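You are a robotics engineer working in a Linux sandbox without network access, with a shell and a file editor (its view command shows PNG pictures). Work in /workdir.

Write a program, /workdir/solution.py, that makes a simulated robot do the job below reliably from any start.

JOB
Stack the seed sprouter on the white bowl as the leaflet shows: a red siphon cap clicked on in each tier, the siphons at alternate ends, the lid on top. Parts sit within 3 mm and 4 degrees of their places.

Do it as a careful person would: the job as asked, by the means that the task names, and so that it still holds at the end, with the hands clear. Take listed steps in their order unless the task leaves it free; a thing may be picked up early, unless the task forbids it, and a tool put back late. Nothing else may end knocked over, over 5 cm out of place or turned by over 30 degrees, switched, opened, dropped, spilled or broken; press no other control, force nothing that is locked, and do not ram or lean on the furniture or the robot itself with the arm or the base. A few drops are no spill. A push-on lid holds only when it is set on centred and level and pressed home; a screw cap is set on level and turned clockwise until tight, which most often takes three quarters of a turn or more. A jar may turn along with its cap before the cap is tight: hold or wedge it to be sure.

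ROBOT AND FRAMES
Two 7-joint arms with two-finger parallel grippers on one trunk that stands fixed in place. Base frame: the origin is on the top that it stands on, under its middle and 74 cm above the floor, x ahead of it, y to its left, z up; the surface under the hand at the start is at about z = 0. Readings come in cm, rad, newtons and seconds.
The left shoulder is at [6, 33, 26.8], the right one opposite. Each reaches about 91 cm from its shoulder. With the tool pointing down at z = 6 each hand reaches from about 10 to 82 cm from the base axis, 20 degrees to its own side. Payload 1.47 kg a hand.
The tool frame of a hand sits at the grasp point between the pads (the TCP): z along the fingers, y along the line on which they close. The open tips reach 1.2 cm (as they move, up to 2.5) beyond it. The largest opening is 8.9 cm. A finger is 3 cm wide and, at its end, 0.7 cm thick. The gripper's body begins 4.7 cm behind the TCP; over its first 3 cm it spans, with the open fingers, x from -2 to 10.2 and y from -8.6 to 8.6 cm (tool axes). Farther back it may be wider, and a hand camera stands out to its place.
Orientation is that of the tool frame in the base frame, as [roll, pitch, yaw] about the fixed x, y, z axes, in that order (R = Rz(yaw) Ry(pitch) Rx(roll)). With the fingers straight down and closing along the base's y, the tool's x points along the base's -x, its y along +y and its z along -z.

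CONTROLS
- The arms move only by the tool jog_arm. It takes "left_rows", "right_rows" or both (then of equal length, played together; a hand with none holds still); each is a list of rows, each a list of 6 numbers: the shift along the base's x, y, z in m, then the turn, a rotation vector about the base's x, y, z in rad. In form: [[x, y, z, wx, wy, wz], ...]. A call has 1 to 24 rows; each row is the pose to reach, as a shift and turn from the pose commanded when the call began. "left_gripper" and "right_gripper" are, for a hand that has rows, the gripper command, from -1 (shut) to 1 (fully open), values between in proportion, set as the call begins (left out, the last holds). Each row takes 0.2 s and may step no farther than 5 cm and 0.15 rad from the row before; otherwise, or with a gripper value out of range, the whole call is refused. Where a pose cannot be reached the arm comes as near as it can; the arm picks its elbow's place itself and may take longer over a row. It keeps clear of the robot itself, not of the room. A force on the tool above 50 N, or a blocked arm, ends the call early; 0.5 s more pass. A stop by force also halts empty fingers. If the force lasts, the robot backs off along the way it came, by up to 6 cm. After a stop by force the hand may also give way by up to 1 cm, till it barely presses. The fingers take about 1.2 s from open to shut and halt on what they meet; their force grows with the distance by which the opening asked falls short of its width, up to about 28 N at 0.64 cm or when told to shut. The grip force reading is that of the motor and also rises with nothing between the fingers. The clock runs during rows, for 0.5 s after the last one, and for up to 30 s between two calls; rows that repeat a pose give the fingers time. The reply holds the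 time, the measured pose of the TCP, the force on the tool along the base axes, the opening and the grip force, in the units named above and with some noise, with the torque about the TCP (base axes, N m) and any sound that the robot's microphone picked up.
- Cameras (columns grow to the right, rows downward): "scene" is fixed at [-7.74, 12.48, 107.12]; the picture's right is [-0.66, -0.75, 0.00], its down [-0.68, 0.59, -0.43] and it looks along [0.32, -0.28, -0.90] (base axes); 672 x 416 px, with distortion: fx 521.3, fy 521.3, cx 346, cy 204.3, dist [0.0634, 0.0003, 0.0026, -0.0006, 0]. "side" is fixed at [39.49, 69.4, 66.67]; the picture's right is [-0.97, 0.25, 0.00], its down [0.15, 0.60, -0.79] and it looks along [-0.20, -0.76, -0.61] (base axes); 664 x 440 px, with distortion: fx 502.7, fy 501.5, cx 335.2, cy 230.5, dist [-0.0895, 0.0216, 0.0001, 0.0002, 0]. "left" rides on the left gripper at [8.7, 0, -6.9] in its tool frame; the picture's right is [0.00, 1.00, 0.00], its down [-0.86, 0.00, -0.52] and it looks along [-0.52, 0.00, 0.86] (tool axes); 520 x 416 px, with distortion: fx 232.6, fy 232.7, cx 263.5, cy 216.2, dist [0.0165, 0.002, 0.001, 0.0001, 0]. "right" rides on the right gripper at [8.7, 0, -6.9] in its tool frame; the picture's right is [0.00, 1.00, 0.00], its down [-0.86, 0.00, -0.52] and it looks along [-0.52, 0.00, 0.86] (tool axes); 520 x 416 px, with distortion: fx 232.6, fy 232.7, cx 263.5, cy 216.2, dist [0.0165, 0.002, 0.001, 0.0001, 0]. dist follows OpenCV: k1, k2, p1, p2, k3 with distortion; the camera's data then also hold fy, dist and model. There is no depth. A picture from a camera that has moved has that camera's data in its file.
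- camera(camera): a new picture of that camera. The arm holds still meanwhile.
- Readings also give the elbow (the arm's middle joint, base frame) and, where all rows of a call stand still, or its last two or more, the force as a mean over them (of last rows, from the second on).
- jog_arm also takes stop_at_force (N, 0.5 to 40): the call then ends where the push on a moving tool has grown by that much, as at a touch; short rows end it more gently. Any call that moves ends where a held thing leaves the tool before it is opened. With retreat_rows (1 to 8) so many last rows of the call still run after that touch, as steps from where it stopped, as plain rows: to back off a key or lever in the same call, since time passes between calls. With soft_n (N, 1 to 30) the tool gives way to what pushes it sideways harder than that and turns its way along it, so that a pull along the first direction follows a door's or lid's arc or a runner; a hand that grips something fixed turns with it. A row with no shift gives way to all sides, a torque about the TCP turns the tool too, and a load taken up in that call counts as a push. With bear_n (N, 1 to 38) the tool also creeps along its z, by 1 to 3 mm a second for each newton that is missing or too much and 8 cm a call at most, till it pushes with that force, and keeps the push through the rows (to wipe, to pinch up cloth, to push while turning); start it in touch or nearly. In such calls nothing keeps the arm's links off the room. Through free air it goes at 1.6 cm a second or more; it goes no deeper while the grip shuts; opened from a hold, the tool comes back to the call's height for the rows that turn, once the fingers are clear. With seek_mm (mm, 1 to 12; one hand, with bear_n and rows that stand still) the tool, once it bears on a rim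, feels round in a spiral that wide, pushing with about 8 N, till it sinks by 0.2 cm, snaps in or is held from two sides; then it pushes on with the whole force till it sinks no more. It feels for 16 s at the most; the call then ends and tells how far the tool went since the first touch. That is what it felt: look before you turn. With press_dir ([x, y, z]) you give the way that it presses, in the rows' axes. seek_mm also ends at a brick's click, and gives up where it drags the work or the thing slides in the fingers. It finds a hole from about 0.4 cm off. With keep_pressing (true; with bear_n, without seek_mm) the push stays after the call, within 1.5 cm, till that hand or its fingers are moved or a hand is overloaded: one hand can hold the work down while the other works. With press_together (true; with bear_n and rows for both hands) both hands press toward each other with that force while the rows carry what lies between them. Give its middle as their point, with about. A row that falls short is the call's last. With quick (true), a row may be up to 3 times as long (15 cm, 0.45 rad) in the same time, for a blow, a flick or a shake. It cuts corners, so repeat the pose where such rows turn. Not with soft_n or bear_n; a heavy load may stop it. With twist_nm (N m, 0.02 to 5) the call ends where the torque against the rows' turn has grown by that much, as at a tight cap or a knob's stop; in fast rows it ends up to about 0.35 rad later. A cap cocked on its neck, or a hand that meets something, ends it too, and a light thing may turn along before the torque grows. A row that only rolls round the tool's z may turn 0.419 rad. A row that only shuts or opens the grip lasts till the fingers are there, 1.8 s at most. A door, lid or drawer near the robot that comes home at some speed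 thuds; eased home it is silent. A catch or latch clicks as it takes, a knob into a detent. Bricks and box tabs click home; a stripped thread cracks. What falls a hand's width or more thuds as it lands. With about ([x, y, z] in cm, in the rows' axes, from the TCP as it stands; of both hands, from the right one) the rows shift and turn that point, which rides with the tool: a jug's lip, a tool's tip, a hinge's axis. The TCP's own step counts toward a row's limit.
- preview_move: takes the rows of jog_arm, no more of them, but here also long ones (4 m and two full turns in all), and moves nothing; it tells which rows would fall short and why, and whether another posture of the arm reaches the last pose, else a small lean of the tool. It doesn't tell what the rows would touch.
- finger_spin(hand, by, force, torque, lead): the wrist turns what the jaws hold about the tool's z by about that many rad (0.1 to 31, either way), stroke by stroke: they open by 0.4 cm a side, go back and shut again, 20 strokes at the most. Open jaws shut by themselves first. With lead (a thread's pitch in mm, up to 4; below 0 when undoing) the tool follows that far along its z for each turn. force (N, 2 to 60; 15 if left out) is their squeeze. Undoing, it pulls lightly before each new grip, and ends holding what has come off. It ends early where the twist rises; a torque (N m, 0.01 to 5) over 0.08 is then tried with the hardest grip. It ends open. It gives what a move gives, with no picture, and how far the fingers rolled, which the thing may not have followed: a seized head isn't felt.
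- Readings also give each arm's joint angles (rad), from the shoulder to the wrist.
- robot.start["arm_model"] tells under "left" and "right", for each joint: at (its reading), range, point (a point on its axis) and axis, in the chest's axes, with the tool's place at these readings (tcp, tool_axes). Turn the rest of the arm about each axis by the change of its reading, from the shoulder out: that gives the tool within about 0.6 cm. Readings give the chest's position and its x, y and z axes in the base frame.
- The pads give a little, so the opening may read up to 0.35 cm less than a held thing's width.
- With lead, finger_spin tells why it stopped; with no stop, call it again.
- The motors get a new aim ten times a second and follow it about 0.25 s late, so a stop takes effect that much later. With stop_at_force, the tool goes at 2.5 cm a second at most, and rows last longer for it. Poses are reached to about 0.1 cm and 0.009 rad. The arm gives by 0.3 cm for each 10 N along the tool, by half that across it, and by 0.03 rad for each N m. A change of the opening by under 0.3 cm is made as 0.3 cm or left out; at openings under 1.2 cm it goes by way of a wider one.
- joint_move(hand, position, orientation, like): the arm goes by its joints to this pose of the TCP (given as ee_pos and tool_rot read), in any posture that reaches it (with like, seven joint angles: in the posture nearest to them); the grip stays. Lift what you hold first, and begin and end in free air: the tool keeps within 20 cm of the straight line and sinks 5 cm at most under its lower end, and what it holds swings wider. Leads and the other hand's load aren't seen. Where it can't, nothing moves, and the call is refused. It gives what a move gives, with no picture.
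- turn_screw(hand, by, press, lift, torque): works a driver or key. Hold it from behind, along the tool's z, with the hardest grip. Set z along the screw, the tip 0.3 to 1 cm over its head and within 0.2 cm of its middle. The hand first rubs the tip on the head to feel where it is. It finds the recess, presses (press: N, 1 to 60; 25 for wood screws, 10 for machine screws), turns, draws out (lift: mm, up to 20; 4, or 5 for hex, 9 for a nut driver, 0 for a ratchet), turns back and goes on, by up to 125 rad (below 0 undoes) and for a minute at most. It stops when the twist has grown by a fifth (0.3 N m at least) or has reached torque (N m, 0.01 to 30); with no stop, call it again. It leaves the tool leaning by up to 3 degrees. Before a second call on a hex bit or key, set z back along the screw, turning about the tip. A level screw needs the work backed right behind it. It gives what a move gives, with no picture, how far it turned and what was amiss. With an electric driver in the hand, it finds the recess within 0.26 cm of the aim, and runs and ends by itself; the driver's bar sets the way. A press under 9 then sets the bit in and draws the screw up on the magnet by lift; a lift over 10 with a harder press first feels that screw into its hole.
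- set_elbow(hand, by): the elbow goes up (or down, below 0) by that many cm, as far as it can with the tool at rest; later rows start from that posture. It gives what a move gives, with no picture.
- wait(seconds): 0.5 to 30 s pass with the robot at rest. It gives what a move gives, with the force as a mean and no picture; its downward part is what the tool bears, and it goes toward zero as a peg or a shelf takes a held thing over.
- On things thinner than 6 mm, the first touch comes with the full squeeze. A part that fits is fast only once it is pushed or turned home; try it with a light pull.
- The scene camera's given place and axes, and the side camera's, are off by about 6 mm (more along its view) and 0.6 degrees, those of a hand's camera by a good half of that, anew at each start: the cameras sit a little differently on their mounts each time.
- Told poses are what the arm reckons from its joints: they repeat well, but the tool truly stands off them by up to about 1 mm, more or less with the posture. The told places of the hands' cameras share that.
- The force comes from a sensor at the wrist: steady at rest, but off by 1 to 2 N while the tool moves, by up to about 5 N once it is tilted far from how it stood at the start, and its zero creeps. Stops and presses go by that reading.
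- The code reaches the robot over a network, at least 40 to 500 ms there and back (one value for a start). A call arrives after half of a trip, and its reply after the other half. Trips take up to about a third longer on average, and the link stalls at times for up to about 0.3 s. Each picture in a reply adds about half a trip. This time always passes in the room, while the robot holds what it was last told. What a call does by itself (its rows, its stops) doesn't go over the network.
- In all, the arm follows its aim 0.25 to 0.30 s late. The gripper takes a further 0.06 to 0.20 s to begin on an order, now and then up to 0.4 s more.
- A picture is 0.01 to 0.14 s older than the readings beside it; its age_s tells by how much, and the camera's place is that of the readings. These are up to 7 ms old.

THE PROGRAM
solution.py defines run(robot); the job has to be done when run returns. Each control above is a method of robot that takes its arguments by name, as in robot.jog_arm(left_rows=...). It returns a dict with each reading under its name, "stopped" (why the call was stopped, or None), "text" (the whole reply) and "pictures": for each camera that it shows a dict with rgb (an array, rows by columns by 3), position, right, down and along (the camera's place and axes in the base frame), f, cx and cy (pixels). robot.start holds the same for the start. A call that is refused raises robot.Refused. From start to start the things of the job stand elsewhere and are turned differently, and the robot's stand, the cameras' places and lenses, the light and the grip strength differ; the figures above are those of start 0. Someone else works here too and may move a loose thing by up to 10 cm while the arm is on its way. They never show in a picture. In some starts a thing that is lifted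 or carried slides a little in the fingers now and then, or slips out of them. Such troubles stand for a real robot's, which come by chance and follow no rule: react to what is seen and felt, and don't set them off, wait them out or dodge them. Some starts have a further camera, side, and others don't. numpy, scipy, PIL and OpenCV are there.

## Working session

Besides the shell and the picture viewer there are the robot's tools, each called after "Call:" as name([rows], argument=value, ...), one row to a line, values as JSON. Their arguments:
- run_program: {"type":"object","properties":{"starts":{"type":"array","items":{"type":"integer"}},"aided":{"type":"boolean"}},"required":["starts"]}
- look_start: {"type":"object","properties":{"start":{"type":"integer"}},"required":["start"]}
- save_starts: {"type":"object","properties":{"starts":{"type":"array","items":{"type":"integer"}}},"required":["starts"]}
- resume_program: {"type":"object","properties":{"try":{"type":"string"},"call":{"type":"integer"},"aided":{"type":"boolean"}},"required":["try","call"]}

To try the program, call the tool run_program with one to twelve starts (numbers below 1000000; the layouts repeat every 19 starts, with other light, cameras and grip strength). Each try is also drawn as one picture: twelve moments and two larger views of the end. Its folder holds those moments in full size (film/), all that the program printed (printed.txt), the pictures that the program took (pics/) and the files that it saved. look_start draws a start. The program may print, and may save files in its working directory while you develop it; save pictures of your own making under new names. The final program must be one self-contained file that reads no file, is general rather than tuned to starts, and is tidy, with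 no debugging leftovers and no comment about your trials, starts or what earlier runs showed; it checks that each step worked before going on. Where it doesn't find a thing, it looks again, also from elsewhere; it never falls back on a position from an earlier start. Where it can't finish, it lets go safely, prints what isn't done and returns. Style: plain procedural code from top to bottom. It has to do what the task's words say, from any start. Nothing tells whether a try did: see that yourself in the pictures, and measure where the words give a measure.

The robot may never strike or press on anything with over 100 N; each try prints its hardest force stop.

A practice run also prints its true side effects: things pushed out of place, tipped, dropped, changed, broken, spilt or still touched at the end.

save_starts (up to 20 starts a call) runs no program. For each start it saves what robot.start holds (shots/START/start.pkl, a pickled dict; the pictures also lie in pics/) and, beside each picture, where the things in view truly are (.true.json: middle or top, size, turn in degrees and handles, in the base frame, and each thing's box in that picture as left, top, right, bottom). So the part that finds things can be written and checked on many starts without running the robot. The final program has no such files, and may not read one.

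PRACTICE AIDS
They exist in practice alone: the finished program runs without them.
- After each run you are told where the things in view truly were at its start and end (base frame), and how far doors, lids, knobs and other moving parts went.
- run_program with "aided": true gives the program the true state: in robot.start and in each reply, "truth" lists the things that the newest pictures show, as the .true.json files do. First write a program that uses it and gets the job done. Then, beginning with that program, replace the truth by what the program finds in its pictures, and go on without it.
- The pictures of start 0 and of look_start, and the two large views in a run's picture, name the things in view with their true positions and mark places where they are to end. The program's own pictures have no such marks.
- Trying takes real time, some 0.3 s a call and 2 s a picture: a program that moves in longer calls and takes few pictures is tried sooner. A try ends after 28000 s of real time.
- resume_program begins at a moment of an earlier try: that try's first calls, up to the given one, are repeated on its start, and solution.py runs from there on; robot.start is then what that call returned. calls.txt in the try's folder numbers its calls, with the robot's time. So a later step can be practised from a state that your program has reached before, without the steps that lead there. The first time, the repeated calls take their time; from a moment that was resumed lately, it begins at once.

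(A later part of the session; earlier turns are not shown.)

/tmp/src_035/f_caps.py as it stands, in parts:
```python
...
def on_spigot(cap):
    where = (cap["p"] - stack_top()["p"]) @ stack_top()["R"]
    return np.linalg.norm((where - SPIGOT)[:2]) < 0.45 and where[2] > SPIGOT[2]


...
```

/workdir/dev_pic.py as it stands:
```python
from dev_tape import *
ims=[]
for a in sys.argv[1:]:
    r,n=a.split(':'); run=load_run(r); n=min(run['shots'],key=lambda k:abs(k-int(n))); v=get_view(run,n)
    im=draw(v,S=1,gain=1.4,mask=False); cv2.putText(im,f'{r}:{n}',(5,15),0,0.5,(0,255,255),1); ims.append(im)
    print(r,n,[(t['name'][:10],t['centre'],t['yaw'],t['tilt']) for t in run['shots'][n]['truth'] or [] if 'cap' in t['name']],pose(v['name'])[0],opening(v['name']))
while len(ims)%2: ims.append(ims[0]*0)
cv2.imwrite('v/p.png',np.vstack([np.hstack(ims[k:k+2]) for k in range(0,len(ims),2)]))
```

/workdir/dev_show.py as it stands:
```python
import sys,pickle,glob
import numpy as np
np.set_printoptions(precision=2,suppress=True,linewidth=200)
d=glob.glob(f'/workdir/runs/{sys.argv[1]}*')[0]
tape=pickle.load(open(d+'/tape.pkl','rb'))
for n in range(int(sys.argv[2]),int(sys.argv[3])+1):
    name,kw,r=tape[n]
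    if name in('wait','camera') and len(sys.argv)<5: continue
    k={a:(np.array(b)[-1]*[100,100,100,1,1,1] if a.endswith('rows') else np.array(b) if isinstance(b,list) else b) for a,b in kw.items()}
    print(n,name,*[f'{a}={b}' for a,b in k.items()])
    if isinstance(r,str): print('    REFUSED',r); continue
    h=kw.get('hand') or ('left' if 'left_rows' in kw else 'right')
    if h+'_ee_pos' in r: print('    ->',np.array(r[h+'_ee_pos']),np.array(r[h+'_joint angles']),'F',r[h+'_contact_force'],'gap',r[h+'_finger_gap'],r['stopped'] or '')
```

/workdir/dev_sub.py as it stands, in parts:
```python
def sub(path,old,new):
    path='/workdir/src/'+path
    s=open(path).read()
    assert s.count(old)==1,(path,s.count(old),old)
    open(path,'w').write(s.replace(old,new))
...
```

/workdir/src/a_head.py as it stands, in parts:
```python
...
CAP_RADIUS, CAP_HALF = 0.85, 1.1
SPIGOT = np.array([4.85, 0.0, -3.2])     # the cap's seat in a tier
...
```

View /workdir/v/p.png

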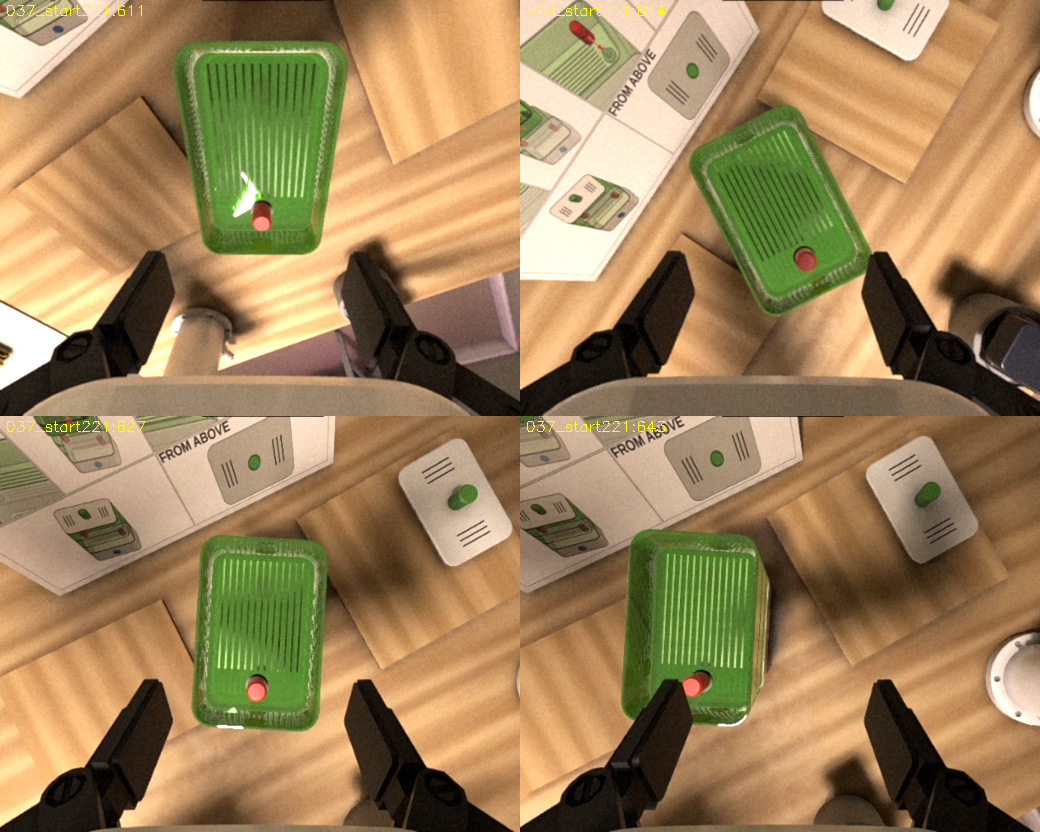

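```bash
cd /workdir && grep -h "cap in tier" runs/03[0-7]*/log.txt | sed -e 's/.*cap in tier//' -e 's/[][]//g' | awk '{printf "%.2f %.2f %.1f\n",$1,$2,$4}' > /tmp/cit.txt; python - <<'E'
import numpy as np
a=np.loadtxt('/tmp/cit.txt'); print(len(a))
d=np.hypot(a[:,0]-4.85,a[:,1])
print(np.histogram(d,bins=[0,.1,.2,.3,.4,.45,.5,.6,.8,1,1.5,2,3,20]))
print(a[d>0.35])
E
sed -n 1,130p src/a_head.py
```

```text
533
(array([389,  79,  41,   3,   0,   0,  16,   0,   0,   0,   0,   2,   3]), array([ 0.  ,  0.1 ,  0.2 ,  0.3 ,  0.4 ,  0.45,  0.5 ,  0.6 ,  0.8 ,
        1.  ,  1.5 ,  2.  ,  3.  , 20.  ]))
[[ 4.28  0.01  0.6 ]
 [ 4.27  0.03  0.6 ]
 [ 6.31  1.92  2.6 ]
 [ 6.34  1.89  2.5 ]
 [ 4.29 -0.01  0.5 ]
 [ 4.35  0.03  0.6 ]
 [ 1.74  2.87  1.9 ]
 [ 1.72  2.76  2.  ]
 [ 1.72  2.83  1.7 ]
 [ 4.27  0.03  1.5 ]
 [ 4.33  0.    1.7 ]
 [ 4.28  0.    1.6 ]
 [ 4.3   0.01  1.7 ]
 [ 4.32  0.02  1.6 ]
 [ 4.32  0.02  1.7 ]
 [ 4.29  0.02  1.7 ]
 [ 4.33  0.02  1.6 ]
 [ 4.31  0.02  1.7 ]
 [ 4.28  0.01  1.5 ]
 [ 4.32  0.03  1.6 ]
 [ 4.3  -0.    1.7 ]]
"""Stack the seed sprouter on its bowl in the leaflet's order: tier, cap, tier, cap, tier, cap, lid.

Lengths are in cm, forces in N.  A thing is a dict with its kind, its place p and its axes R.
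The origin of a bowl or tier is the middle of its rim, with x toward the (first) siphon; that of
the lid is the middle of its upper face; that of a cap is its middle, with z toward its shut end.
"""
import cv2
import numpy as np
from scipy.ndimage import gaussian_filter1d, map_coordinates
from scipy.optimize import least_squares
from scipy.spatial.distance import cdist
from scipy.spatial.transform import Rotation

# ---------------------------------------------------------------- the parts

HALF_LENGTH, HALF_WIDTH, CORNER = 7.5, 5.0, 1.6
WALL = 0.28
BOWL_HEIGHT = 4.8
TIER_RISE = 3.4             # from rim to rim in the stack
FOOT = 0.6                  # how far a tier or the lid reaches into the rim below it
LID_PLATE = 0.3
KNOB_RADIUS, KNOB_HEIGHT = 1.1, 2.0
CAP_RADIUS, CAP_HALF = 0.85, 1.1
SPIGOT = np.array([4.85, 0.0, -3.2])     # the cap's seat in a tier
BOARD = 0.9
LEAFLET_HALF, LEAFLET_SLOPE, LEAFLET_HEIGHT = 21.0, 13.5, 26.5
LEAFLET_DEPTH = 19.3        # with its stand, which reaches nearly to the back wall
SHELF_DEPTH, SHELF_HEIGHT = 22.5, 72.0      # on that wall, with room to spare; its brackets slope down to the wall
COLOUR = {"bowl": "white", "tier": "green", "lid": "white", "cap": "red"}
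# How far a standing thing's place (cm) and turn (rad) may be off a rough sighting.
STANDING = {"bowl": (3, 3, 0.05, 1e-3, 1e-3, 0.2), "tier": (3, 3, 0.5, 0.01, 0.01, 0.2),
            "lid": (3, 3, 0.7, 0.1, 0.1, 0.2)}
# The same for a held thing, along and about the tool's axes.
SLIDE = {"tier": (0.4, 0.05, 0.3, 0.01, 0.06, 0.005), "lid": (0.3, 0.1, 0.2, 0.005, 0.05, 0.05),
         "cap": (0.15, 0.04, 0.15, 0.001, 0.001, 0.001)}
OPEN_GAP = {"tier": 2.5, "lid": 4.2, "cap": 3.2}
HELD_GAP = {"tier": (0.12, 0.6), "lid": (1.5, 2.7), "cap": (1.3, 2.95)}
# Where to aim, off the measured seat, as long as a part does not go in.
NUDGES = ((0, 0), (0, 0), (0.14, 0.12), (-0.14, -0.12), (0.14, -0.12), (-0.14, 0.12))
DEPTH = {"bowl": BOWL_HEIGHT, "tier": TIER_RISE + FOOT, "lid": LID_PLATE + FOOT}

# ---------------------------------------------------------------- the robot

HANDS = ("right", "left")
MIRROR = {"left": -1.0, "right": 1.0}
SHOULDER = {"left": np.array([6.0, 33.0, 26.8]), "right": np.array([6.0, -33.0, 26.8])}
LINKS = np.array([[0, 0, 0], [0, 0, 0], [0, 0, 29.3], [5.25, 0, 0], [-7.75, 0, 34.25], [0, 0, 0], [-7.6, 0, 9.7]])
JOINT_MIN = np.array([-3.05, -1.4, -1.6, 0.45, -2.1, 0.0, -3.05])
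JOINT_MAX = np.array([3.05, 2.05, 1.6, 3.159, 2.1, 3.10, 3.05])
JOINT_SPARE = np.array([0.25, 0.35, 0.25, 0.14, 0.2, 0.15, 0.25])
SELF_ROOM = 3.6             # the robot keeps this far from its own links
FOOT_ROOM = 8.4             # and a hand this far from the axis of either arm's foot
LOW_SLACK = 0.6             # low over the table its finger tips may come nearer by this much
# Balls that fill the right arm (the left one mirrors it): link, place in the link's frame, radius.
ARM_BALLS = np.array([
    (0, 0, 0, -28.8, 5.0), (0, 0, 0, -22, 4.8), (0, 0, 0, -17, 4.6), (0, 0, 0, -12, 4.6), (0, 0, 0, -6, 4.8),
    (0, 0, 0, 0, 5), (1, 0, 7.5, 0, 5), (1, 0, 7.5, 6, 4.6), (1, 0, 7.5, 12, 5), (1, 0, 0, 12, 5),
    (1, 0, 0, 18, 4.6), (2, 2, 0, -6, 5), (2, 2.5, 0.5, -1, 7.5), (3, 0, -7.5, 0, 4.8), (3, -7.75, -7.5, 7.75, 4.8),
    (3, -7.75, 0, 8, 4.8), (3, -7.75, 0, 14, 4.2), (4, 0, 0, -15, 4.2), (4, 0, -3, -10, 3.6), (4, 0, -7, -5, 3.4),
    (4, 0, -7, 0, 4), (5, 0, 0, 0, 4.2), (5, 0, 3, 0, 4), (5, -7.6, 0, -3, 4.6), (5, -7.6, 0, 4, 4.2)])
# The post between the arms, as balls in the base frame.
POST_BALLS = np.array([(0, 0, 0, 6), (5, 0, 9, 4.5), (0, 0, 9, 4.5), (-7, 0, 9, 4.5)]
                      + [(-0.255 * (z - 10), 0, z, 3) for z in range(14, 75, 4)])
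CAMERA_PLACE = np.array([8.66, 0.0, -6.88])         # in the tool frame
CAMERA_SLANT = 31.1
CAMERA_ALONG = np.array([-np.sin(np.radians(CAMERA_SLANT)), 0.0, np.cos(np.radians(CAMERA_SLANT))])
CAMERA_DOWN = np.cross(CAMERA_ALONG, [0.0, 1.0, 0.0])
MOUNT_DOUBT = np.array([0.25, 0.25, 0.5, 0.005, 0.005, 0.005])
ARM_DOUBT = 0.04            # how far the tool may stand off its told place
LOOKOUT = np.array([0.0, -0.95, 0.0, 2.42, 0.2, 1.42, 0.0])
PARKED = np.array([0.0, -0.7, 0.0, 1.7, 0.0, 2.0, 0.0])
BLUR = 0.25                 # pixels
WIDE = 8.9
PAD_HALF = 1.5
LEANS = (-40, -30, -15, 0, 15, 30, 45, 50, 60)      # of the tool, in degrees, at which it can work on the table
DETOUR = 15.0               # the cost of a grip with which a thing has to be set down and taken again
SAFE_HEIGHT = 5.6           # over all that lies loose on the table
LOW_HEIGHT = 3.3            # over the loose caps; a cap is carried no higher than it has to be
UP = np.array([0.0, 0.0, 1.0])

# What the program knows: the newest readings, the cameras' corrections and the things on the table.
state = {}


def turn(axis, degrees):
    return Rotation.from_euler(axis, degrees, degrees=True).as_matrix()


def unit(v):
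    return v / np.maximum(np.linalg.norm(v, axis=-1, keepdims=True), 1e-9)


def heading_of(v):
    return np.degrees(np.arctan2(v[1], v[0]))


def yaw_of(R):
    return heading_of(R[:, 0])


def tilt_of(R):
    return np.degrees(np.arccos(np.clip(R[2, 2], -1, 1)))


def angle_between(A, B):
    return np.degrees(Rotation.from_matrix(A @ B.T).magnitude())


def wrap(degrees):
    return (degrees + 180) % 360 - 180


def thing(kind, p, R):
    return {"kind": kind, "p": np.array(p, float), "R": np.array(R, float)}


def tool_axes(yaw, lean=0.0):
    """Fingers down, camera toward yaw; a lean above 0 raises the camera's side."""
    return turn("z", yaw) @ turn("y", -lean) @ np.diag([1.0, -1.0, -1.0])


def tip_reach(gap):
    """How far the finger tips stand beyond the TCP at this opening."""
    return np.sqrt(5.5 ** 2 - (gap / 2 - 0.9) ** 2) - 3.0


def other(hand):
    return "left" if hand == "right" else "right"
```

```bash
cd /workdir && python - <<'E'
from dev_sub import sub
sub('f_caps.py','''    return np.linalg.norm((where - SPIGOT)[:2]) < 0.45 and where[2] > SPIGOT[2]''','''    return np.linalg.norm((where - SPIGOT)[:2]) < CAP_RADIUS and where[2] > SPIGOT[2]''')
E
W=170 ./dev_log.sh 037_start221 150 470 | grep -v -e "stack \[" -e "survey" | head -120
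```

```text
[154 245s] cap in tier [ 4.8 0. -1.8] 2.0
[154 245s] STEP stack_tier 0 level 1
[157 250s] tier [34.94 16.2 4.9 ] -3.41 tilt 0.19 shift [-0.26 -0.1 -0. ] found 0.98 0.03 
[157 250s] grip ('left', 0.69, [2. , 4.86, 0.45]), [ 0.41, -0.41, 0. , 2.8 , -0. , 0.75, 0.35]))
[161 257s] tier [34.93 16.19 4.88] -3.43 tilt 0.22 shift [-0.01 -0.01 -0.02] found 0.99 0.03 
[163 264s] lowered [ 0.04 -0.01 -0.02] [ 0.3 -0.2 0.1] False
[164 266s] shut 0.3 [ 0.2 -0.3 0.2] [1.95 4.86 0.44]
[167 269s] STOPPED joint_move stopped (left hand): the held thing left the tool; the commanded pose is now the measured one
[175 284s] on stack tier [ 0.12 -0.15 -3.28] yaw -0.39 tilt 0.15 found 0.73 0.06 
[185 298s] STEP stack_tier 1 level 1
[189 304s] tier [37.5 2.75 4.68] 149.92 tilt 0.05 shift [-0.1 -1.95 -0.22] found 0.38 0.18 
[192 307s] tier [35.12 4.83 7.32] 148.26 tilt 30.15 shift [-2.48 0.13 2.42] found 0.48 0.16 
[195 311s] tier [29.92 -0.83 5.6 ] 150.37 tilt 0.49 shift [-7.68 -5.53 0.7 ] found 0.53 0.25 
[198 316s] tier [35.72 3.9 5.05] 150.3 tilt 0.01 shift [-1.88 -0.8 0.15] found 0.41 0.1 
[198 316s] grip None
[204 326s] on stack tier [ 1.46 1.03 -0.98] yaw -78.75 tilt 33.75 found 0.39 0.07 
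[213 337s] STEP stack_tier 2 level 1
[217 345s] tier [39.08 31.67 4.87] 88.32 tilt 0.08 shift [-0.12 0.17 -0.03] found 1.0 0.03 
[217 345s] grip ('left', 0.85, [ 2. , -4.86, 0.45]), [-0.03, -0.47, -0. , 2.85, 0. , 0.76, -1.63]))
[221 351s] tier [39.05 31.67 4.87] -91.7 tilt 0.33 shift [-0.03 -0. 0. ] found 1.0 0.03 
[223 358s] lowered [ 0. -0.01 -0.04] [ 0.2 -0.1 0. ] False
[224 360s] shut 0.3 [ 0.3 -0.3 -0.1] [ 1.98 -4.86 0.47]
[242 388s] on stack tier [-2.54 -0.97 2.97] yaw 12.1 tilt 28.33 found 0.62 0.05 
[282 448s] STEP stack_tier 3 level 1
[286 455s] tier [22.83 0.38 17.9 ] -64.93 tilt 24.57 shift [-7. 0.13 3.36] found 0.52 0.27 
[289 458s] tier [22.04 -1.91 14.93] -67.7 tilt 0.25 shift [-7.8 -2.17 0.39] found 0.4 0.14 
[292 462s] tier [22.03 -1.86 13.51] -67.56 tilt 0.15 shift [-7.8 -2.12 -1.03] found 0.35 0.13 
[295 465s] tier [22.03 -1.91 15.1 ] -67.59 tilt 9.92 shift [-7.81 -2.16 0.56] found 0.49 1.04 
[295 465s] grip None
[301 475s] on stack tier [ 1.19 -0.84 -1.17] yaw -4.28 tilt 34.15 found 0.59 0.09 
[336 529s] STEP stack_tier 4 level 1
[340 537s] tier [20.71 -8.64 4.51] 22.53 tilt 7.54 shift [-0.09 0.26 -0.39] found 0.99 0.04 
[340 537s] grip ('right', 0.48, [2. , 4.86, 0.45]), [ 0.89, -0.47, 0.03, 2.8 , -0.13, 0.88, -2.53]))
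[344 543s] tier [20.73 -8.61 4.53] 22.52 tilt 7.59 shift [0.02 0.02 0.02] found 0.93 0.04 
[346 551s] lowered [-0.03 0.01 0.02] [-0.7 -0.6 0.1] False
[347 552s] shut 0.3 [-0.7 -0.5 0.1] [1.99 4.86 0.47]
[356 565s] in hand [1.96 4.88 0.42] shift [-0.02 0.02 -0.05] turn [-0.05 0.29 0.09] found 0.94 0.07 
[360 572s] lowered [0.06 0.02 0.41] [ 0. -0.7 0.2] True
[360 572s] nest 0.01 [0.08, 0.03, 0.01]
[363 575s] pull [0.11 0.38] [0.1 0.27 0.05] [-0.4 -6.3 4.1]
[369 584s] on stack tier [-0.11 0.25 -0.02] yaw 0.19 tilt 0.14 found 0.78 0.04 
[369 584s] STEP fit_siphon 0 level 2
[377 596s] cap [ 22.74 -24.43 1.99] [0. 0. 1.] found 0.97 0.05 
[377 596s] end 1.0 facing 1.0 ratio 1.27
[377 596s] end 1.0 facing 0.81 ratio 0.98
[377 596s] cap plan ('left', 1.54, None, [0. , 0. , 2.3]), [ 0., 0., -1.]), [ 1.29, 0.57, -0. , 1.65, 0. , 0.93, -0.81]))
[386 614s] cap from hover [ 0.04 0.07 -0.01] found 0.96 
[391 626s] lowered [-0.04 -0.03 -0.14] [ 0. -0.1 -0.2] False
[392 628s] shut 1.66 [ 0.1 -0.2 0.1] [-0.04 -0. 2.18]
[403 642s] cap in hand [-0.07 0. -0.04] found 1.0 
[409 652s] lowered [ 0.01 -0.01 0.54] [ 0. 0.1 -0.2] True
[409 652s] cap touch [ 0.01 -0.01 0.14] [ 0. 0.1 -0.2]
[415 660s] cap in tier [ 4.83 0. -1.8 ] 2.59
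[421 671s] lowered [ 0.07 -0.06 0.67] [0. 0.4 0.2] True
[428 679s] HEARD ['heard: snap'] snap
[434 690s] cap in tier [ 4.85 0.01 -1.8 ] 2.63
[434 690s] STEP stack_tier 0 level 2
[442 702s] on stack tier [-0.03 0.05 -3.33] yaw 0.02 tilt 0.35 found 0.83 0.05 
[451 713s] STEP stack_tier 1 level 2
[455 719s] tier [41. 8.28 4.7 ] 159.82 tilt 7.39 shift [ 0.2 -0.42 -0.2 ] found 1.0 0.04 
[455 719s] grip ('right', 1.43, [ 2. , -4.86, 0.45]), [ 0.78, 0.45, 0.06, 1.78, 0.08, 0.82, -2. ]))
[466 738s] tier [41.11 8.28 4.75] -20.31 tilt 7.0 shift [0.11 0. 0.04] found 0.96 0.03 
```

```bash
cd /workdir && sed -n 130,346p src/e_handle.py
```

```text
                    goal = thing("cap", place["p"] + UP * cap_height(R[2, 2]), R)
                else:
                    goal = thing(load["kind"], place["p"] + UP * DEPTH[load["kind"]], place["R"] @ turn("z", yaw))
                p, R = tool_for(goal, load)
                options.append({"cost": np.linalg.norm(p - pose(hand)[0]) / 30,
                                "route": [(p, R), hover_over(p, R, opening(hand), load)]})
        plan = choose(hand, options, opening(hand), load)
        if plan:
            travel(plan)
        for _ in range(8):
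            p, R = pose(hand)
            if not holding(hand) or jog(hand, p - UP * 4, pace=0.2, stop_at_force=3.5):
                break
    if load is not None:
        let_go(hand)


def check_load(hand, view):
    """See how the held thing sits in the fingers now; it may have slid.

    Of a cap, one picture cannot tell which way it slid, so one that did counts as not held well.
    """
    item, frame = held(hand), pose(hand)
    kind = item["kind"]
    doubt = np.array(SLIDE[kind])
    view = hide({**view, "free": view["near"]}, [state["leaflet"]] * (kind == "lid"))
    seen = fit([view], item, doubt, (6, 3, 2, 2), kind == "cap", frame)
    if kind == "cap":
        log("   cap in hand", in_tool(*frame, seen)["p"] - state["load"][hand]["p"], "found", seen["found"], off_truth(item))
        return seen["found"] > 0.5 and np.linalg.norm(seen["p"] - item["p"]) < 0.3
    if seen["found"] < 0.85:
        slides = [np.array([x, 0, z, 0, pitch, 0]) for x in np.arange(-1.6, 1.7, 0.2) for z in np.arange(-0.6, 1.7, 0.3)
                  for pitch in np.arange(-0.21, 0.22, 0.035)]
        again = fit([view], moved(item, best_change(view, item, slides, frame, False), frame), doubt, frame=frame)
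        seen = again if again["found"] > seen["found"] + 0.05 else seen
    log("   in hand", in_tool(*frame, seen)["p"], "shift", in_tool(*frame, seen)["p"] - state["load"][hand]["p"], "turn", np.degrees(Rotation.from_matrix(frame[1].T @ seen["R"] @ item["R"].T @ frame[1]).as_rotvec()), "found", seen["found"], seen["spread"], off_truth(seen))
    if well_seen(seen):
        state["load"][hand] = in_tool(*frame, seen)
    return well_seen(seen)


def look_pose(R, load):
    """Where, with these tool axes, the camera sees the stack's rim past what the hand holds."""
    top = stack_top()
    ahead, aside = unit(R[:, 0] * [1, 1, 0]), unit(R[:, 1] * [1, 1, 0])
    length, width = np.abs(np.array([ahead, aside]) @ top["R"][:, :2]) @ [HALF_LENGTH, HALF_WIDTH]
    offset = {"tier": (length - 1.5) * ahead + (width - 1.5) * np.sign(load["p"][1]) * aside + UP * 15,
              "cap": (length - 1.5) * ahead + UP * 15, "lid": 2.0 * ahead + UP * 21}[load["kind"]]
    return top["p"] + offset - R @ CAMERA_PLACE, R


def seats(kind):
    """The ways in which the next thing of this kind may sit on the stack."""
    top = stack_top()
    if kind == "tier":
        return [tier_seat(state["level"])]
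    if kind == "lid":
        return [thing("lid", top["p"] + UP * LID_PLATE, top["R"] @ turn("z", yaw)) for yaw in (0, 180)]
    return [thing("cap", placed(top, SPIGOT + UP * CAP_HALF), top["R"] @ turn("z", yaw)) for yaw in range(0, 360, 15)]


def seat_options(load):
    """Routes from a seat on the stack up to the pose for looking at it, for a thing that sits so in the hand."""
    options = []
    for way, seat in enumerate(seats(load["kind"])):
        p, R = tool_for(seat, load)
        askew = abs(R[:, 1] @ stack_top()["R"][:, 0]) if load["kind"] == "cap" else 0.0
        if askew < 0.3:
            options.append({"cost": 4 * askew, "way": way, "route": [(p, R), (p + UP * 4, R), look_pose(R, load)]})
    return options


def bring_to_stack(hand):
    """Carry the held thing to just over its seat, measuring both on the way; gives the seat, or None."""
    load = state["load"][hand]
    for _ in range(3):
        plan = choose(hand, seat_options(load), opening(hand))
        before = stack_top()["p"]
        if not (plan and travel(plan) and holding(hand) and find_stack(hide(take_picture(hand), [held(hand)]))):
            return None
        if np.linalg.norm(stack_top()["p"] - before) < 1.5:
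            break
    seat = seats(load["kind"])[plan["way"]]
    for _ in range(3):
        p, R = tool_for(seat, state["load"][hand])
        over = p + UP * (4.2 if load["kind"] == "cap" else 2.6)
        if jog(hand, np.r_[p[:2], max(pose(hand)[0][2] - 2, over[2])], R, pace=1.2) or not settle(hand, over, R):
            return None
        if not (holding(hand) and check_load(hand, take_picture(hand))):
            return None
        if np.linalg.norm(tool_for(seat, state["load"][hand])[0] - p) < 0.3:
            return seat
    return None


# ---------------------------------------------------------------- tiers and lid

def tray_grips(item):
    """Ways to hold the lid by its knob, or to pinch a tier's wall; the tool leans only where it has to.

    Best is a long side, 2 cm behind its middle: then the camera looks down inside the front wall and sees a clean rim.
    """
    if item["kind"] == "lid":
        tip, leans = tip_reach(2 * KNOB_RADIUS), (0, 20, -20, 35, -35)
        spots = [(min(abs(swing) / 10, 6), UP * 0.35, yaw + swing)
                 for yaw in (90, -90) for swing in (0, 15, -15, 45, -45, 90)]
    else:
        tip, leans = tip_reach(WALL), (0, 25, -25)
        spots = [(cost, [-ahead * way, side * (HALF_WIDTH - WALL / 2), -2.0], 90 - 90 * way)
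                 for ahead, cost in ((2, 0), (4, 1.5), (0, 2), (-2, 2), (-4, 3)) for side in (1, -1) for way in (1, -1)]
        spots += [(3.5, [WALL / 2 - HALF_LENGTH, 0, -2.0], yaw) for yaw in (90, -90)]
    options = []
    for lean in leans:
        for cost, spot, yaw in spots:
            R = tool_axes(yaw, lean)
            p = spot + UP * PAD_HALF * abs(R[2, 0]) - tip * R[:, 2]
            options.append(grip(item, placed(item, p), item["R"] @ R, OPEN_GAP[item["kind"]], cost + abs(lean) / 4))
    return options


def tray_plan(item, hand):
    """The best grip with which this hand can take a tier or the lid; with one that cannot seat it, it is only moved."""
    options = tray_grips(item)
    onward = [(k, seat["route"]) for k, option in enumerate(options) for seat in seat_options(option["load"])]
    costs = best_postures(hand, [route for _, route in onward], 1.0, None, [item], -0.5)[0]
    for k, option in enumerate(options):
        seating = [cost for (owner, _), cost in zip(onward, costs) if owner == k]
        option["cost"] += busy_penalty(hand) + min([DETOUR] + seating)
    return choose(hand, options, OPEN_GAP[item["kind"]], spare=[item])


def take_tray(item):
    """Pick up a tier or the lid, unless it has been moved since it was inspected; gives the hand that holds it."""
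    for _ in range(3):
        plan = cheapest(tray_plan(item, hand) for hand in HANDS) if inspect_tray(item) else None
        log("  grip", plan and (plan["hand"], plan["cost"], plan["load"]["p"], plan["posture"]))
        if plan is None or not travel(plan):
            break
        set_gap(plan["hand"], plan["gap"])
        before = dict(item)
        shift = measure_tray(take_picture(plan["hand"]), item)
        if shift is not None and shift < 0.5 and angle_between(item["R"], before["R"]) < 4:
            item.update(before)
            if tilt_of(item["R"]) < 2 and item["p"][2] < BOARD + DEPTH[item["kind"]] + 0.5 and plan["cost"] < DETOUR:
                state["places"].append({**item, "p": item["p"] - UP * DEPTH[item["kind"]]})
            return plan["hand"] if take(item, plan) else None
    return None


def nest(hand):
    """Lower the held tier or lid till its foot is inside the rim below, and let go of it.

    Each foot has a little play, which is used to draw the stack plumb over the bowl.
    """
    for nudge in NUDGES:
        seat = bring_to_stack(hand)
        if seat is None:
            return False
        p, R = tool_for(seat, state["load"][hand])
        aim_at = p + [*nudge, 0]
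        settle(hand, aim_at + UP * 1.3, R)
        short = lower(hand, aim_at - UP * 0.4, R) - 0.4 if holding(hand) else 0.0
        log("  nest", short, state["read"][hand + "_ft_torque"])
        if not holding(hand):
            return False
        if -0.3 < short < 0.33:
            settle(hand, p + [*0.8 * (state["plumb"] - seat["p"][:2]), short], R)
            log("  pull", state["plumb"] - seat["p"][:2], pose(hand)[0] - p, force(hand))
            let_go(hand)
            return True
        rise(hand, 3.0)
    return False


def on_stack(kind, view):
    """The tier or lid that lies on the stack, if one does, and whether it is seated there."""
    seat = seats(kind)[0]
    seen = fit([view], seat, (1, 1, 0.5, 0.05, 0.05, 0.1), rim_only=True)
    if not well_seen(seen, 0.8):
        rough = find_trays([view], kind, seat["p"][2], box_round(seat, 7), 1)[0]
        again = fit([view], same_way(rough, seat), (2, 2, 1.5, 0.2, 0.2, 0.2), (20, 12, 6, 3, 2, 2))
        seen = again if again["found"] > seen["found"] + 0.05 else seen
    off = in_tool(seat["p"], seat["R"], seen)
    log("  on stack", kind, off["p"], "yaw", yaw_of(off["R"]), "tilt", tilt_of(seen["R"]), "found", seen["found"], seen["spread"], off_truth(seen))
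    if not well_seen(seen) or off["p"][2] < -2.0:
        return None, False
    seated = abs(off["p"][2]) < 0.25 and tilt_of(seen["R"]) < 1.6 and np.linalg.norm(off["p"][:2]) < 1.0
    return seen, seated and (kind == "lid" or spigot_votes(view, seen) > -1)


def check_top(kind, attempt, hand):
    """Look whether the next tier, or the lid, sits on the stack as it should; one that does not is noted as loose."""
    view = look_down(seats(kind)[0]["p"], 18, [hand]) or look_down(seats(kind)[0]["p"], 18)
    seen, seated = on_stack(kind, view) if view else (None, False)
    if seated and kind == "lid":
        log("  lid off plumb", seen["p"][:2] - state["plumb"])
        seated = np.linalg.norm(seen["p"][:2] - state["plumb"]) < 0.22 + 0.05 * attempt
    state["astray"] = None if seated else seen
    if view and seen is None:
        find_stack(view)
    if seated and kind == "tier":
        state["level"] += 1
        note_stack(seen)
    return seated


def stack_tier(attempt):
    """Stack the next tier; the one nearest to the caps goes first, which makes room for handling them."""
    caps = np.mean([cap["p"] for cap in state["caps"]] or [np.zeros(3)], axis=0)
    tiers = sorted(state["tiers"], key=lambda tier: np.linalg.norm(tier["p"] - caps))
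    hand = take_tray(state["astray"] or tiers[attempt // 2 % len(tiers)]) if tiers else None
    return hand is not None and nest(hand) and check_top("tier", attempt, hand)


def close_lid(attempt):
    hand = take_tray(state["lid"]) if state["lid"] else None
    return hand is not None and nest(hand) and check_top("lid", attempt, hand)
```

```bash
cd /workdir && python dev_show.py 037_start221 160 180 | cut -c1-220; python dev_show.py 037_start221 222 246 | cut -c1-220;  python dev_pic.py 037_start221:175 037_start221:189 037_start221:204 037_start221:242 037_start221:286 037_start221:301
```

```text
162 jog_arm left_rows=[-0.02  0.   -4.66 -0.   -0.    0.  ] stop_at_force=4.5
    -> [33.16 21.17  6.51] [ 0.4  -0.26  0.01  2.85 -0.    0.55  0.36] F [0.2, -0.2, 0.2] gap 2.52 
163 jog_arm left_rows=[ 0.07  0.   -1.15 -0.    0.    0.  ] stop_at_force=3.5
    -> [33.27 21.16  5.34] [ 0.4  -0.21  0.01  2.86  0.01  0.49  0.34] F [0.3, -0.2, 0.1] gap 2.52 
164 jog_arm left_rows=[0. 0. 0. 0. 0. 0.] left_gripper=-1.0
    -> [33.28 21.15  5.34] [ 0.4  -0.21  0.01  2.86  0.01  0.49  0.35] F [0.2, -0.3, 0.2] gap 0.3 
165 jog_arm left_rows=[0. 0. 1. 0. 0. 0.]
    -> [33.24 21.18  6.35] [ 0.4  -0.25  0.01  2.85  0.01  0.53  0.35] F [0.5, -0.3, -0.7] gap 0.3 
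166 jog_arm left_rows=[0.  0.  4.8 0.  0.  0. ]
    -> [33.26 21.22 11.21] [ 0.4  -0.41  0.01  2.81  0.01  0.74  0.35] F [0.2, -0.1, -1.0] gap 0.3 
167 joint_move hand=left position=[37.91  9.86 15.23] like=[ 0.61 -0.15  0.03  2.44 -0.01  0.85  0.35] orientation=[-3.14 -0.01 -0.28]
    -> [37.92  9.78 15.24] [ 0.59 -0.15  0.04  2.44 -0.    0.85  0.35] F [0.4, -0.1, 0.1] gap 0.0 stopped (left hand): the held thing left the tool; the commanded pose is now the measured one
168 jog_arm left_rows=[0. 0. 0. 0. 0. 0.] left_gripper=-0.4382022471910113
    -> [37.92  9.67 15.24] [ 0.59 -0.15  0.04  2.43 -0.    0.85  0.36] F [0.4, -0.2, 0.0] gap 2.48 
169 jog_arm left_rows=[0.  0.  3.5 0.  0.  0. ]
    -> [37.88  9.68 18.75] [ 0.59 -0.2   0.04  2.38  0.    0.96  0.35] F [0.3, -0.3, -0.1] gap 2.48 
170 joint_move hand=left position=[31.98 28.38 37.7 ] like=[ 0.   -0.95  0.    2.42  0.2   1.42  0.  ] orientation=[ 2.94 -0.25  0.03]
    -> [31.93 28.38 37.74] [ 0.01 -0.95 -0.    2.42  0.2   1.42  0.01] F [0.4, -0.3, 0.1] gap 2.48 
171 joint_move hand=left position=[26.78 33.   54.24] like=[ 0.  -0.7  0.   1.7  0.   2.   0. ] orientation=[ 3.14 -0.14  0.  ]
    -> [26.8  32.99 54.23] [-0.01 -0.7   0.    1.7   0.01  2.   -0.01] F [0.2, -0.3, -0.2] gap 2.48 
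172 joint_move hand=right position=[ 41.61 -21.64  38.39] like=[ 0.51 -0.6  -0.02  2.25 -0.32  1.21  0.49] orientation=[ 2.99 -0.38  0.1 ]
    -> [ 41.61 -21.66  38.39] [ 0.51 -0.59 -0.03  2.24 -0.32  1.22  0.49] F [-0.3, -0.9, -0.8] gap 8.88 
173 joint_move hand=right position=[29.18 -1.71 19.2 ] like=[ 1.02 -0.5  -0.05  2.79 -0.64  0.43  0.98] orientation=[-3.14 -0.54  0.52]
    -> [29.19 -1.75 19.19] [ 0.99 -0.5  -0.01  2.8  -0.63  0.41  0.98] F [2.0, -1.4, -0.9] gap 8.88 
176 joint_move hand=right position=[ 37.03 -11.6   24.68] like=[ 0.71 -0.62 -0.01  2.69 -0.39  0.7   0.69] orientation=[ 3.09 -0.47  0.27]
    -> [ 37.06 -11.63  24.68] [ 0.69 -0.62  0.01  2.69 -0.36  0.69  0.68] F [0.7, -1.1, -0.9] gap 8.88 
177 joint_move hand=right position=[ 38.29 -19.89  28.95] like=[ 0.48 -0.73 -0.01  2.6  -0.19  0.94  0.46] orientation=[ 3.13 -0.37  0.1 ]
    -> [ 38.32 -19.94  28.97] [ 0.46 -0.74  0.    2.6  -0.18  0.93  0.46] F [0.7, -0.8, -0.5] gap 8.88 
178 joint_move hand=right position=[ 36.06 -25.72  33.18] like=[ 0.24 -0.84 -0.    2.51  0.    1.18  0.23] orientation=[-3.06 -0.28 -0.01]
    -> [ 36.1  -25.74  33.2 ] [ 0.23 -0.84  0.    2.51  0.01  1.18  0.23] F [0.9, -0.9, -0.6] gap 8.88 
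179 joint_move hand=right position=[ 31.98 -28.38  37.7 ] like=[ 0.   -0.95  0.    2.42  0.2   1.42  0.  ] orientation=[-2.94 -0.25 -0.03]
    -> [ 31.98 -28.36  37.72] [ 0.   -0.96  0.    2.42  0.2   1.41  0.  ] F [1.6, -0.9, -0.4] gap 8.88 
180 joint_move hand=left position=[31.98 28.38 37.7 ] like=[ 0.   -0.95  0.    2.42  0.2   1.42  0.  ] orientation=[ 2.94 -0.25  0.03]
    -> [31.97 28.31 37.7 ] [ 0.02 -0.95 -0.01  2.42  0.19  1.42  0.01] F [0.3, -0.7, 0.5] gap 2.48 
222 jog_arm left_rows=[ 0.02 -0.03 -4.63  0.   -0.   -0.  ] stop_at_force=4.5
    -> [34.29 33.84  6.52] [-0.01 -0.31 -0.02  2.9  -0.01  0.55 -1.62] F [0.2, -0.4, -0.2] gap 2.48 
223 jog_arm left_rows=[-0.01 -0.03 -1.21 -0.    0.    0.  ] stop_at_force=3.5
    -> [34.28 33.8   5.27] [-0.01 -0.26 -0.02  2.91 -0.01  0.49 -1.62] F [0.2, -0.1, 0.0] gap 2.48 
224 jog_arm left_rows=[0. 0. 0. 0. 0. 0.] left_gripper=-1.0
    -> [34.25 33.79  5.34] [-0.01 -0.26 -0.02  2.91 -0.01  0.49 -1.62] F [0.3, -0.3, -0.1] gap 0.3 
225 jog_arm left_rows=[0. 0. 1. 0. 0. 0.]
    -> [34.25 33.79  6.31] [-0.01 -0.3  -0.02  2.9  -0.01  0.54 -1.62] F [0.0, -0.2, -0.2] gap 0.3 
226 jog_arm left_rows=[0.   0.   4.87 0.   0.   0.  ]
    -> [34.21 33.76 11.18] [-0.01 -0.47 -0.02  2.85 -0.02  0.76 -1.62] F [0.0, -0.2, -1.1] gap 0.3 
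227 joint_move hand=left position=[33.11 19.11 15.25] like=[ 0.22 -0.49  0.27  2.72  0.12  0.9  -0.66] orientation=[-3.11  0.02 -1.05]
    -> [33.12 19.09 15.27] [ 0.23 -0.49  0.27  2.72  0.12  0.9  -0.66] F [0.1, -0.2, -0.9] gap 0.3 
228 joint_move hand=left position=[32.    4.41 16.33] like=[ 0.33 -0.22  0.49  2.44  0.13  0.9   0.2 ] orientation=[ 3.14  0.   -0.52]
    -> [32.2   4.16 17.18] [ 0.31 -0.22  0.51  2.42  0.13  0.92  0.21] F [0.7, 1.5, 13.5] gap 0.59 
231 jog_arm left_rows=[-4.   -7.46 -2.   -0.    0.01 -0.04]
    -> [28.02 -3.12 14.66] [ 0.38 -0.06  0.64  2.35  0.04  0.83  0.44] F [-0.7, 2.8, 5.0] gap 0.85 
232 jog_arm left_rows=[ 0.21 -0.22 -0.01  0.01  0.01 -0.01]
    -> [28.2  -3.49 14.73] [ 0.38 -0.04  0.64  2.32  0.03  0.85  0.44] F [-1.5, 2.5, 5.8] gap 0.85 
233 jog_arm left_rows=[ 0.03  0.15 -0.08 -0.    0.    0.  ]
    -> [28.27 -3.45 14.74] [ 0.38 -0.04  0.64  2.33  0.04  0.84  0.42] F [-1.7, 1.2, 6.2] gap 0.85 
234 jog_arm left_rows=[-0.04  0.11 -0.09  0.01 -0.    0.  ]
    -> [28.21 -3.25 14.6 ] [ 0.38 -0.05  0.64  2.34  0.05  0.84  0.41] F [-1.9, 0.8, 5.8] gap 0.81 
235 jog_arm left_rows=[0. 0. 0. 0. 0. 0.] left_gripper=-0.4382022471910113
    -> [28.17 -3.38 14.75] [ 0.38 -0.05  0.64  2.34  0.04  0.84  0.43] F [0.0, -0.4, -0.2] gap 2.52 
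236 jog_arm left_rows=[0.  0.  3.5 0.  0.  0. ]
    -> [28.18 -2.98 17.66] [ 0.38 -0.1   0.62  2.28  0.09  0.96  0.37] F [0.0, -0.4, -0.5] gap 2.52 
237 joint_move hand=left position=[31.98 28.38 37.7 ] like=[ 0.   -0.95  0.    2.42  0.2   1.42  0.  ] orientation=[ 2.94 -0.25  0.03]
    -> [31.94 28.38 37.71] [ 0.01 -0.95 -0.01  2.42  0.2   1.42  0.  ] F [0.1, -0.7, -0.1] gap 2.52 
238 joint_move hand=left position=[26.78 33.   54.24] like=[ 0.  -0.7  0.   1.7  0.   2.   0. ] orientation=[ 3.14 -0.14  0.  ]
    -> [26.81 33.03 54.26] [-0.01 -0.7   0.    1.7   0.01  2.   -0.01] F [0.1, -0.5, -0.3] gap 2.52 
239 joint_move hand=right position=[ 41.37 -21.73  38.34] like=[ 0.5  -0.61 -0.02  2.26 -0.31  1.21  0.48] orientation=[ 2.99 -0.38  0.1 ]
    -> [ 41.37 -21.72  38.33] [ 0.52 -0.61 -0.03  2.25 -0.32  1.22  0.49] F [-0.2, -1.2, -0.5] gap 8.88 
240 joint_move hand=right position=[29.16 -2.22 19.21] like=[ 1.01 -0.52 -0.05  2.81 -0.63  0.43  0.97] orientation=[-3.14 -0.54  0.52]
    -> [29.17 -2.18 19.17] [ 0.98 -0.52 -0.01  2.81 -0.61  0.41  0.96] F [1.5, -1.6, -0.6] gap 8.88 
243 joint_move hand=right position=[ 36.97 -11.92  24.67] like=[ 0.7  -0.64 -0.01  2.7  -0.38  0.69  0.69] orientation=[ 3.09 -0.48  0.27]
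    -> [ 37.03 -11.93  24.69] [ 0.68 -0.64  0.01  2.7  -0.36  0.69  0.67] F [0.8, -1.6, -0.7] gap 8.88 
244 joint_move hand=right position=[ 38.23 -20.08  28.91] like=[ 0.47 -0.74 -0.01  2.61 -0.19  0.93  0.46] orientation=[ 3.13 -0.38  0.1 ]
    -> [ 38.21 -20.12  28.95] [ 0.46 -0.74 -0.    2.61 -0.18  0.93  0.45] F [0.5, -1.4, -0.5] gap 8.88 
245 joint_move hand=right position=[ 36.02 -25.79  33.14] like=[ 0.23 -0.85 -0.    2.51  0.01  1.18  0.23] orientation=[-3.06 -0.29 -0.01]
    -> [ 36.02 -25.83  33.12] [ 0.22 -0.85  0.    2.52  0.01  1.17  0.22] F [0.6, -1.3, -0.2] gap 8.88 
246 joint_move hand=right position=[ 31.98 -28.38  37.7 ] like=[ 0.   -0.95  0.    2.42  0.2   1.42  0.  ] orientation=[-2.94 -0.25 -0.03]
    -> [ 31.99 -28.35  37.67] [ 0.01 -0.96  0.    2.43  0.2   1.41  0.01] F [1.1, -1.1, -0.5] gap 8.88 
037_start221 175 [] [29.23 -1.74 19.23] 8.88
037_start221 189 [] [31.51  8.26 14.34] 8.88
037_start221 204 [] [29.23 -1.93 19.22] 8.88
037_start221 242 [] [29.21 -2.18 19.2 ] 8.88
037_start221 286 [] [27.94  3.61 22.16] 8.88
037_start221 301 [] [29.15 -2.21 19.21] 8.88
```

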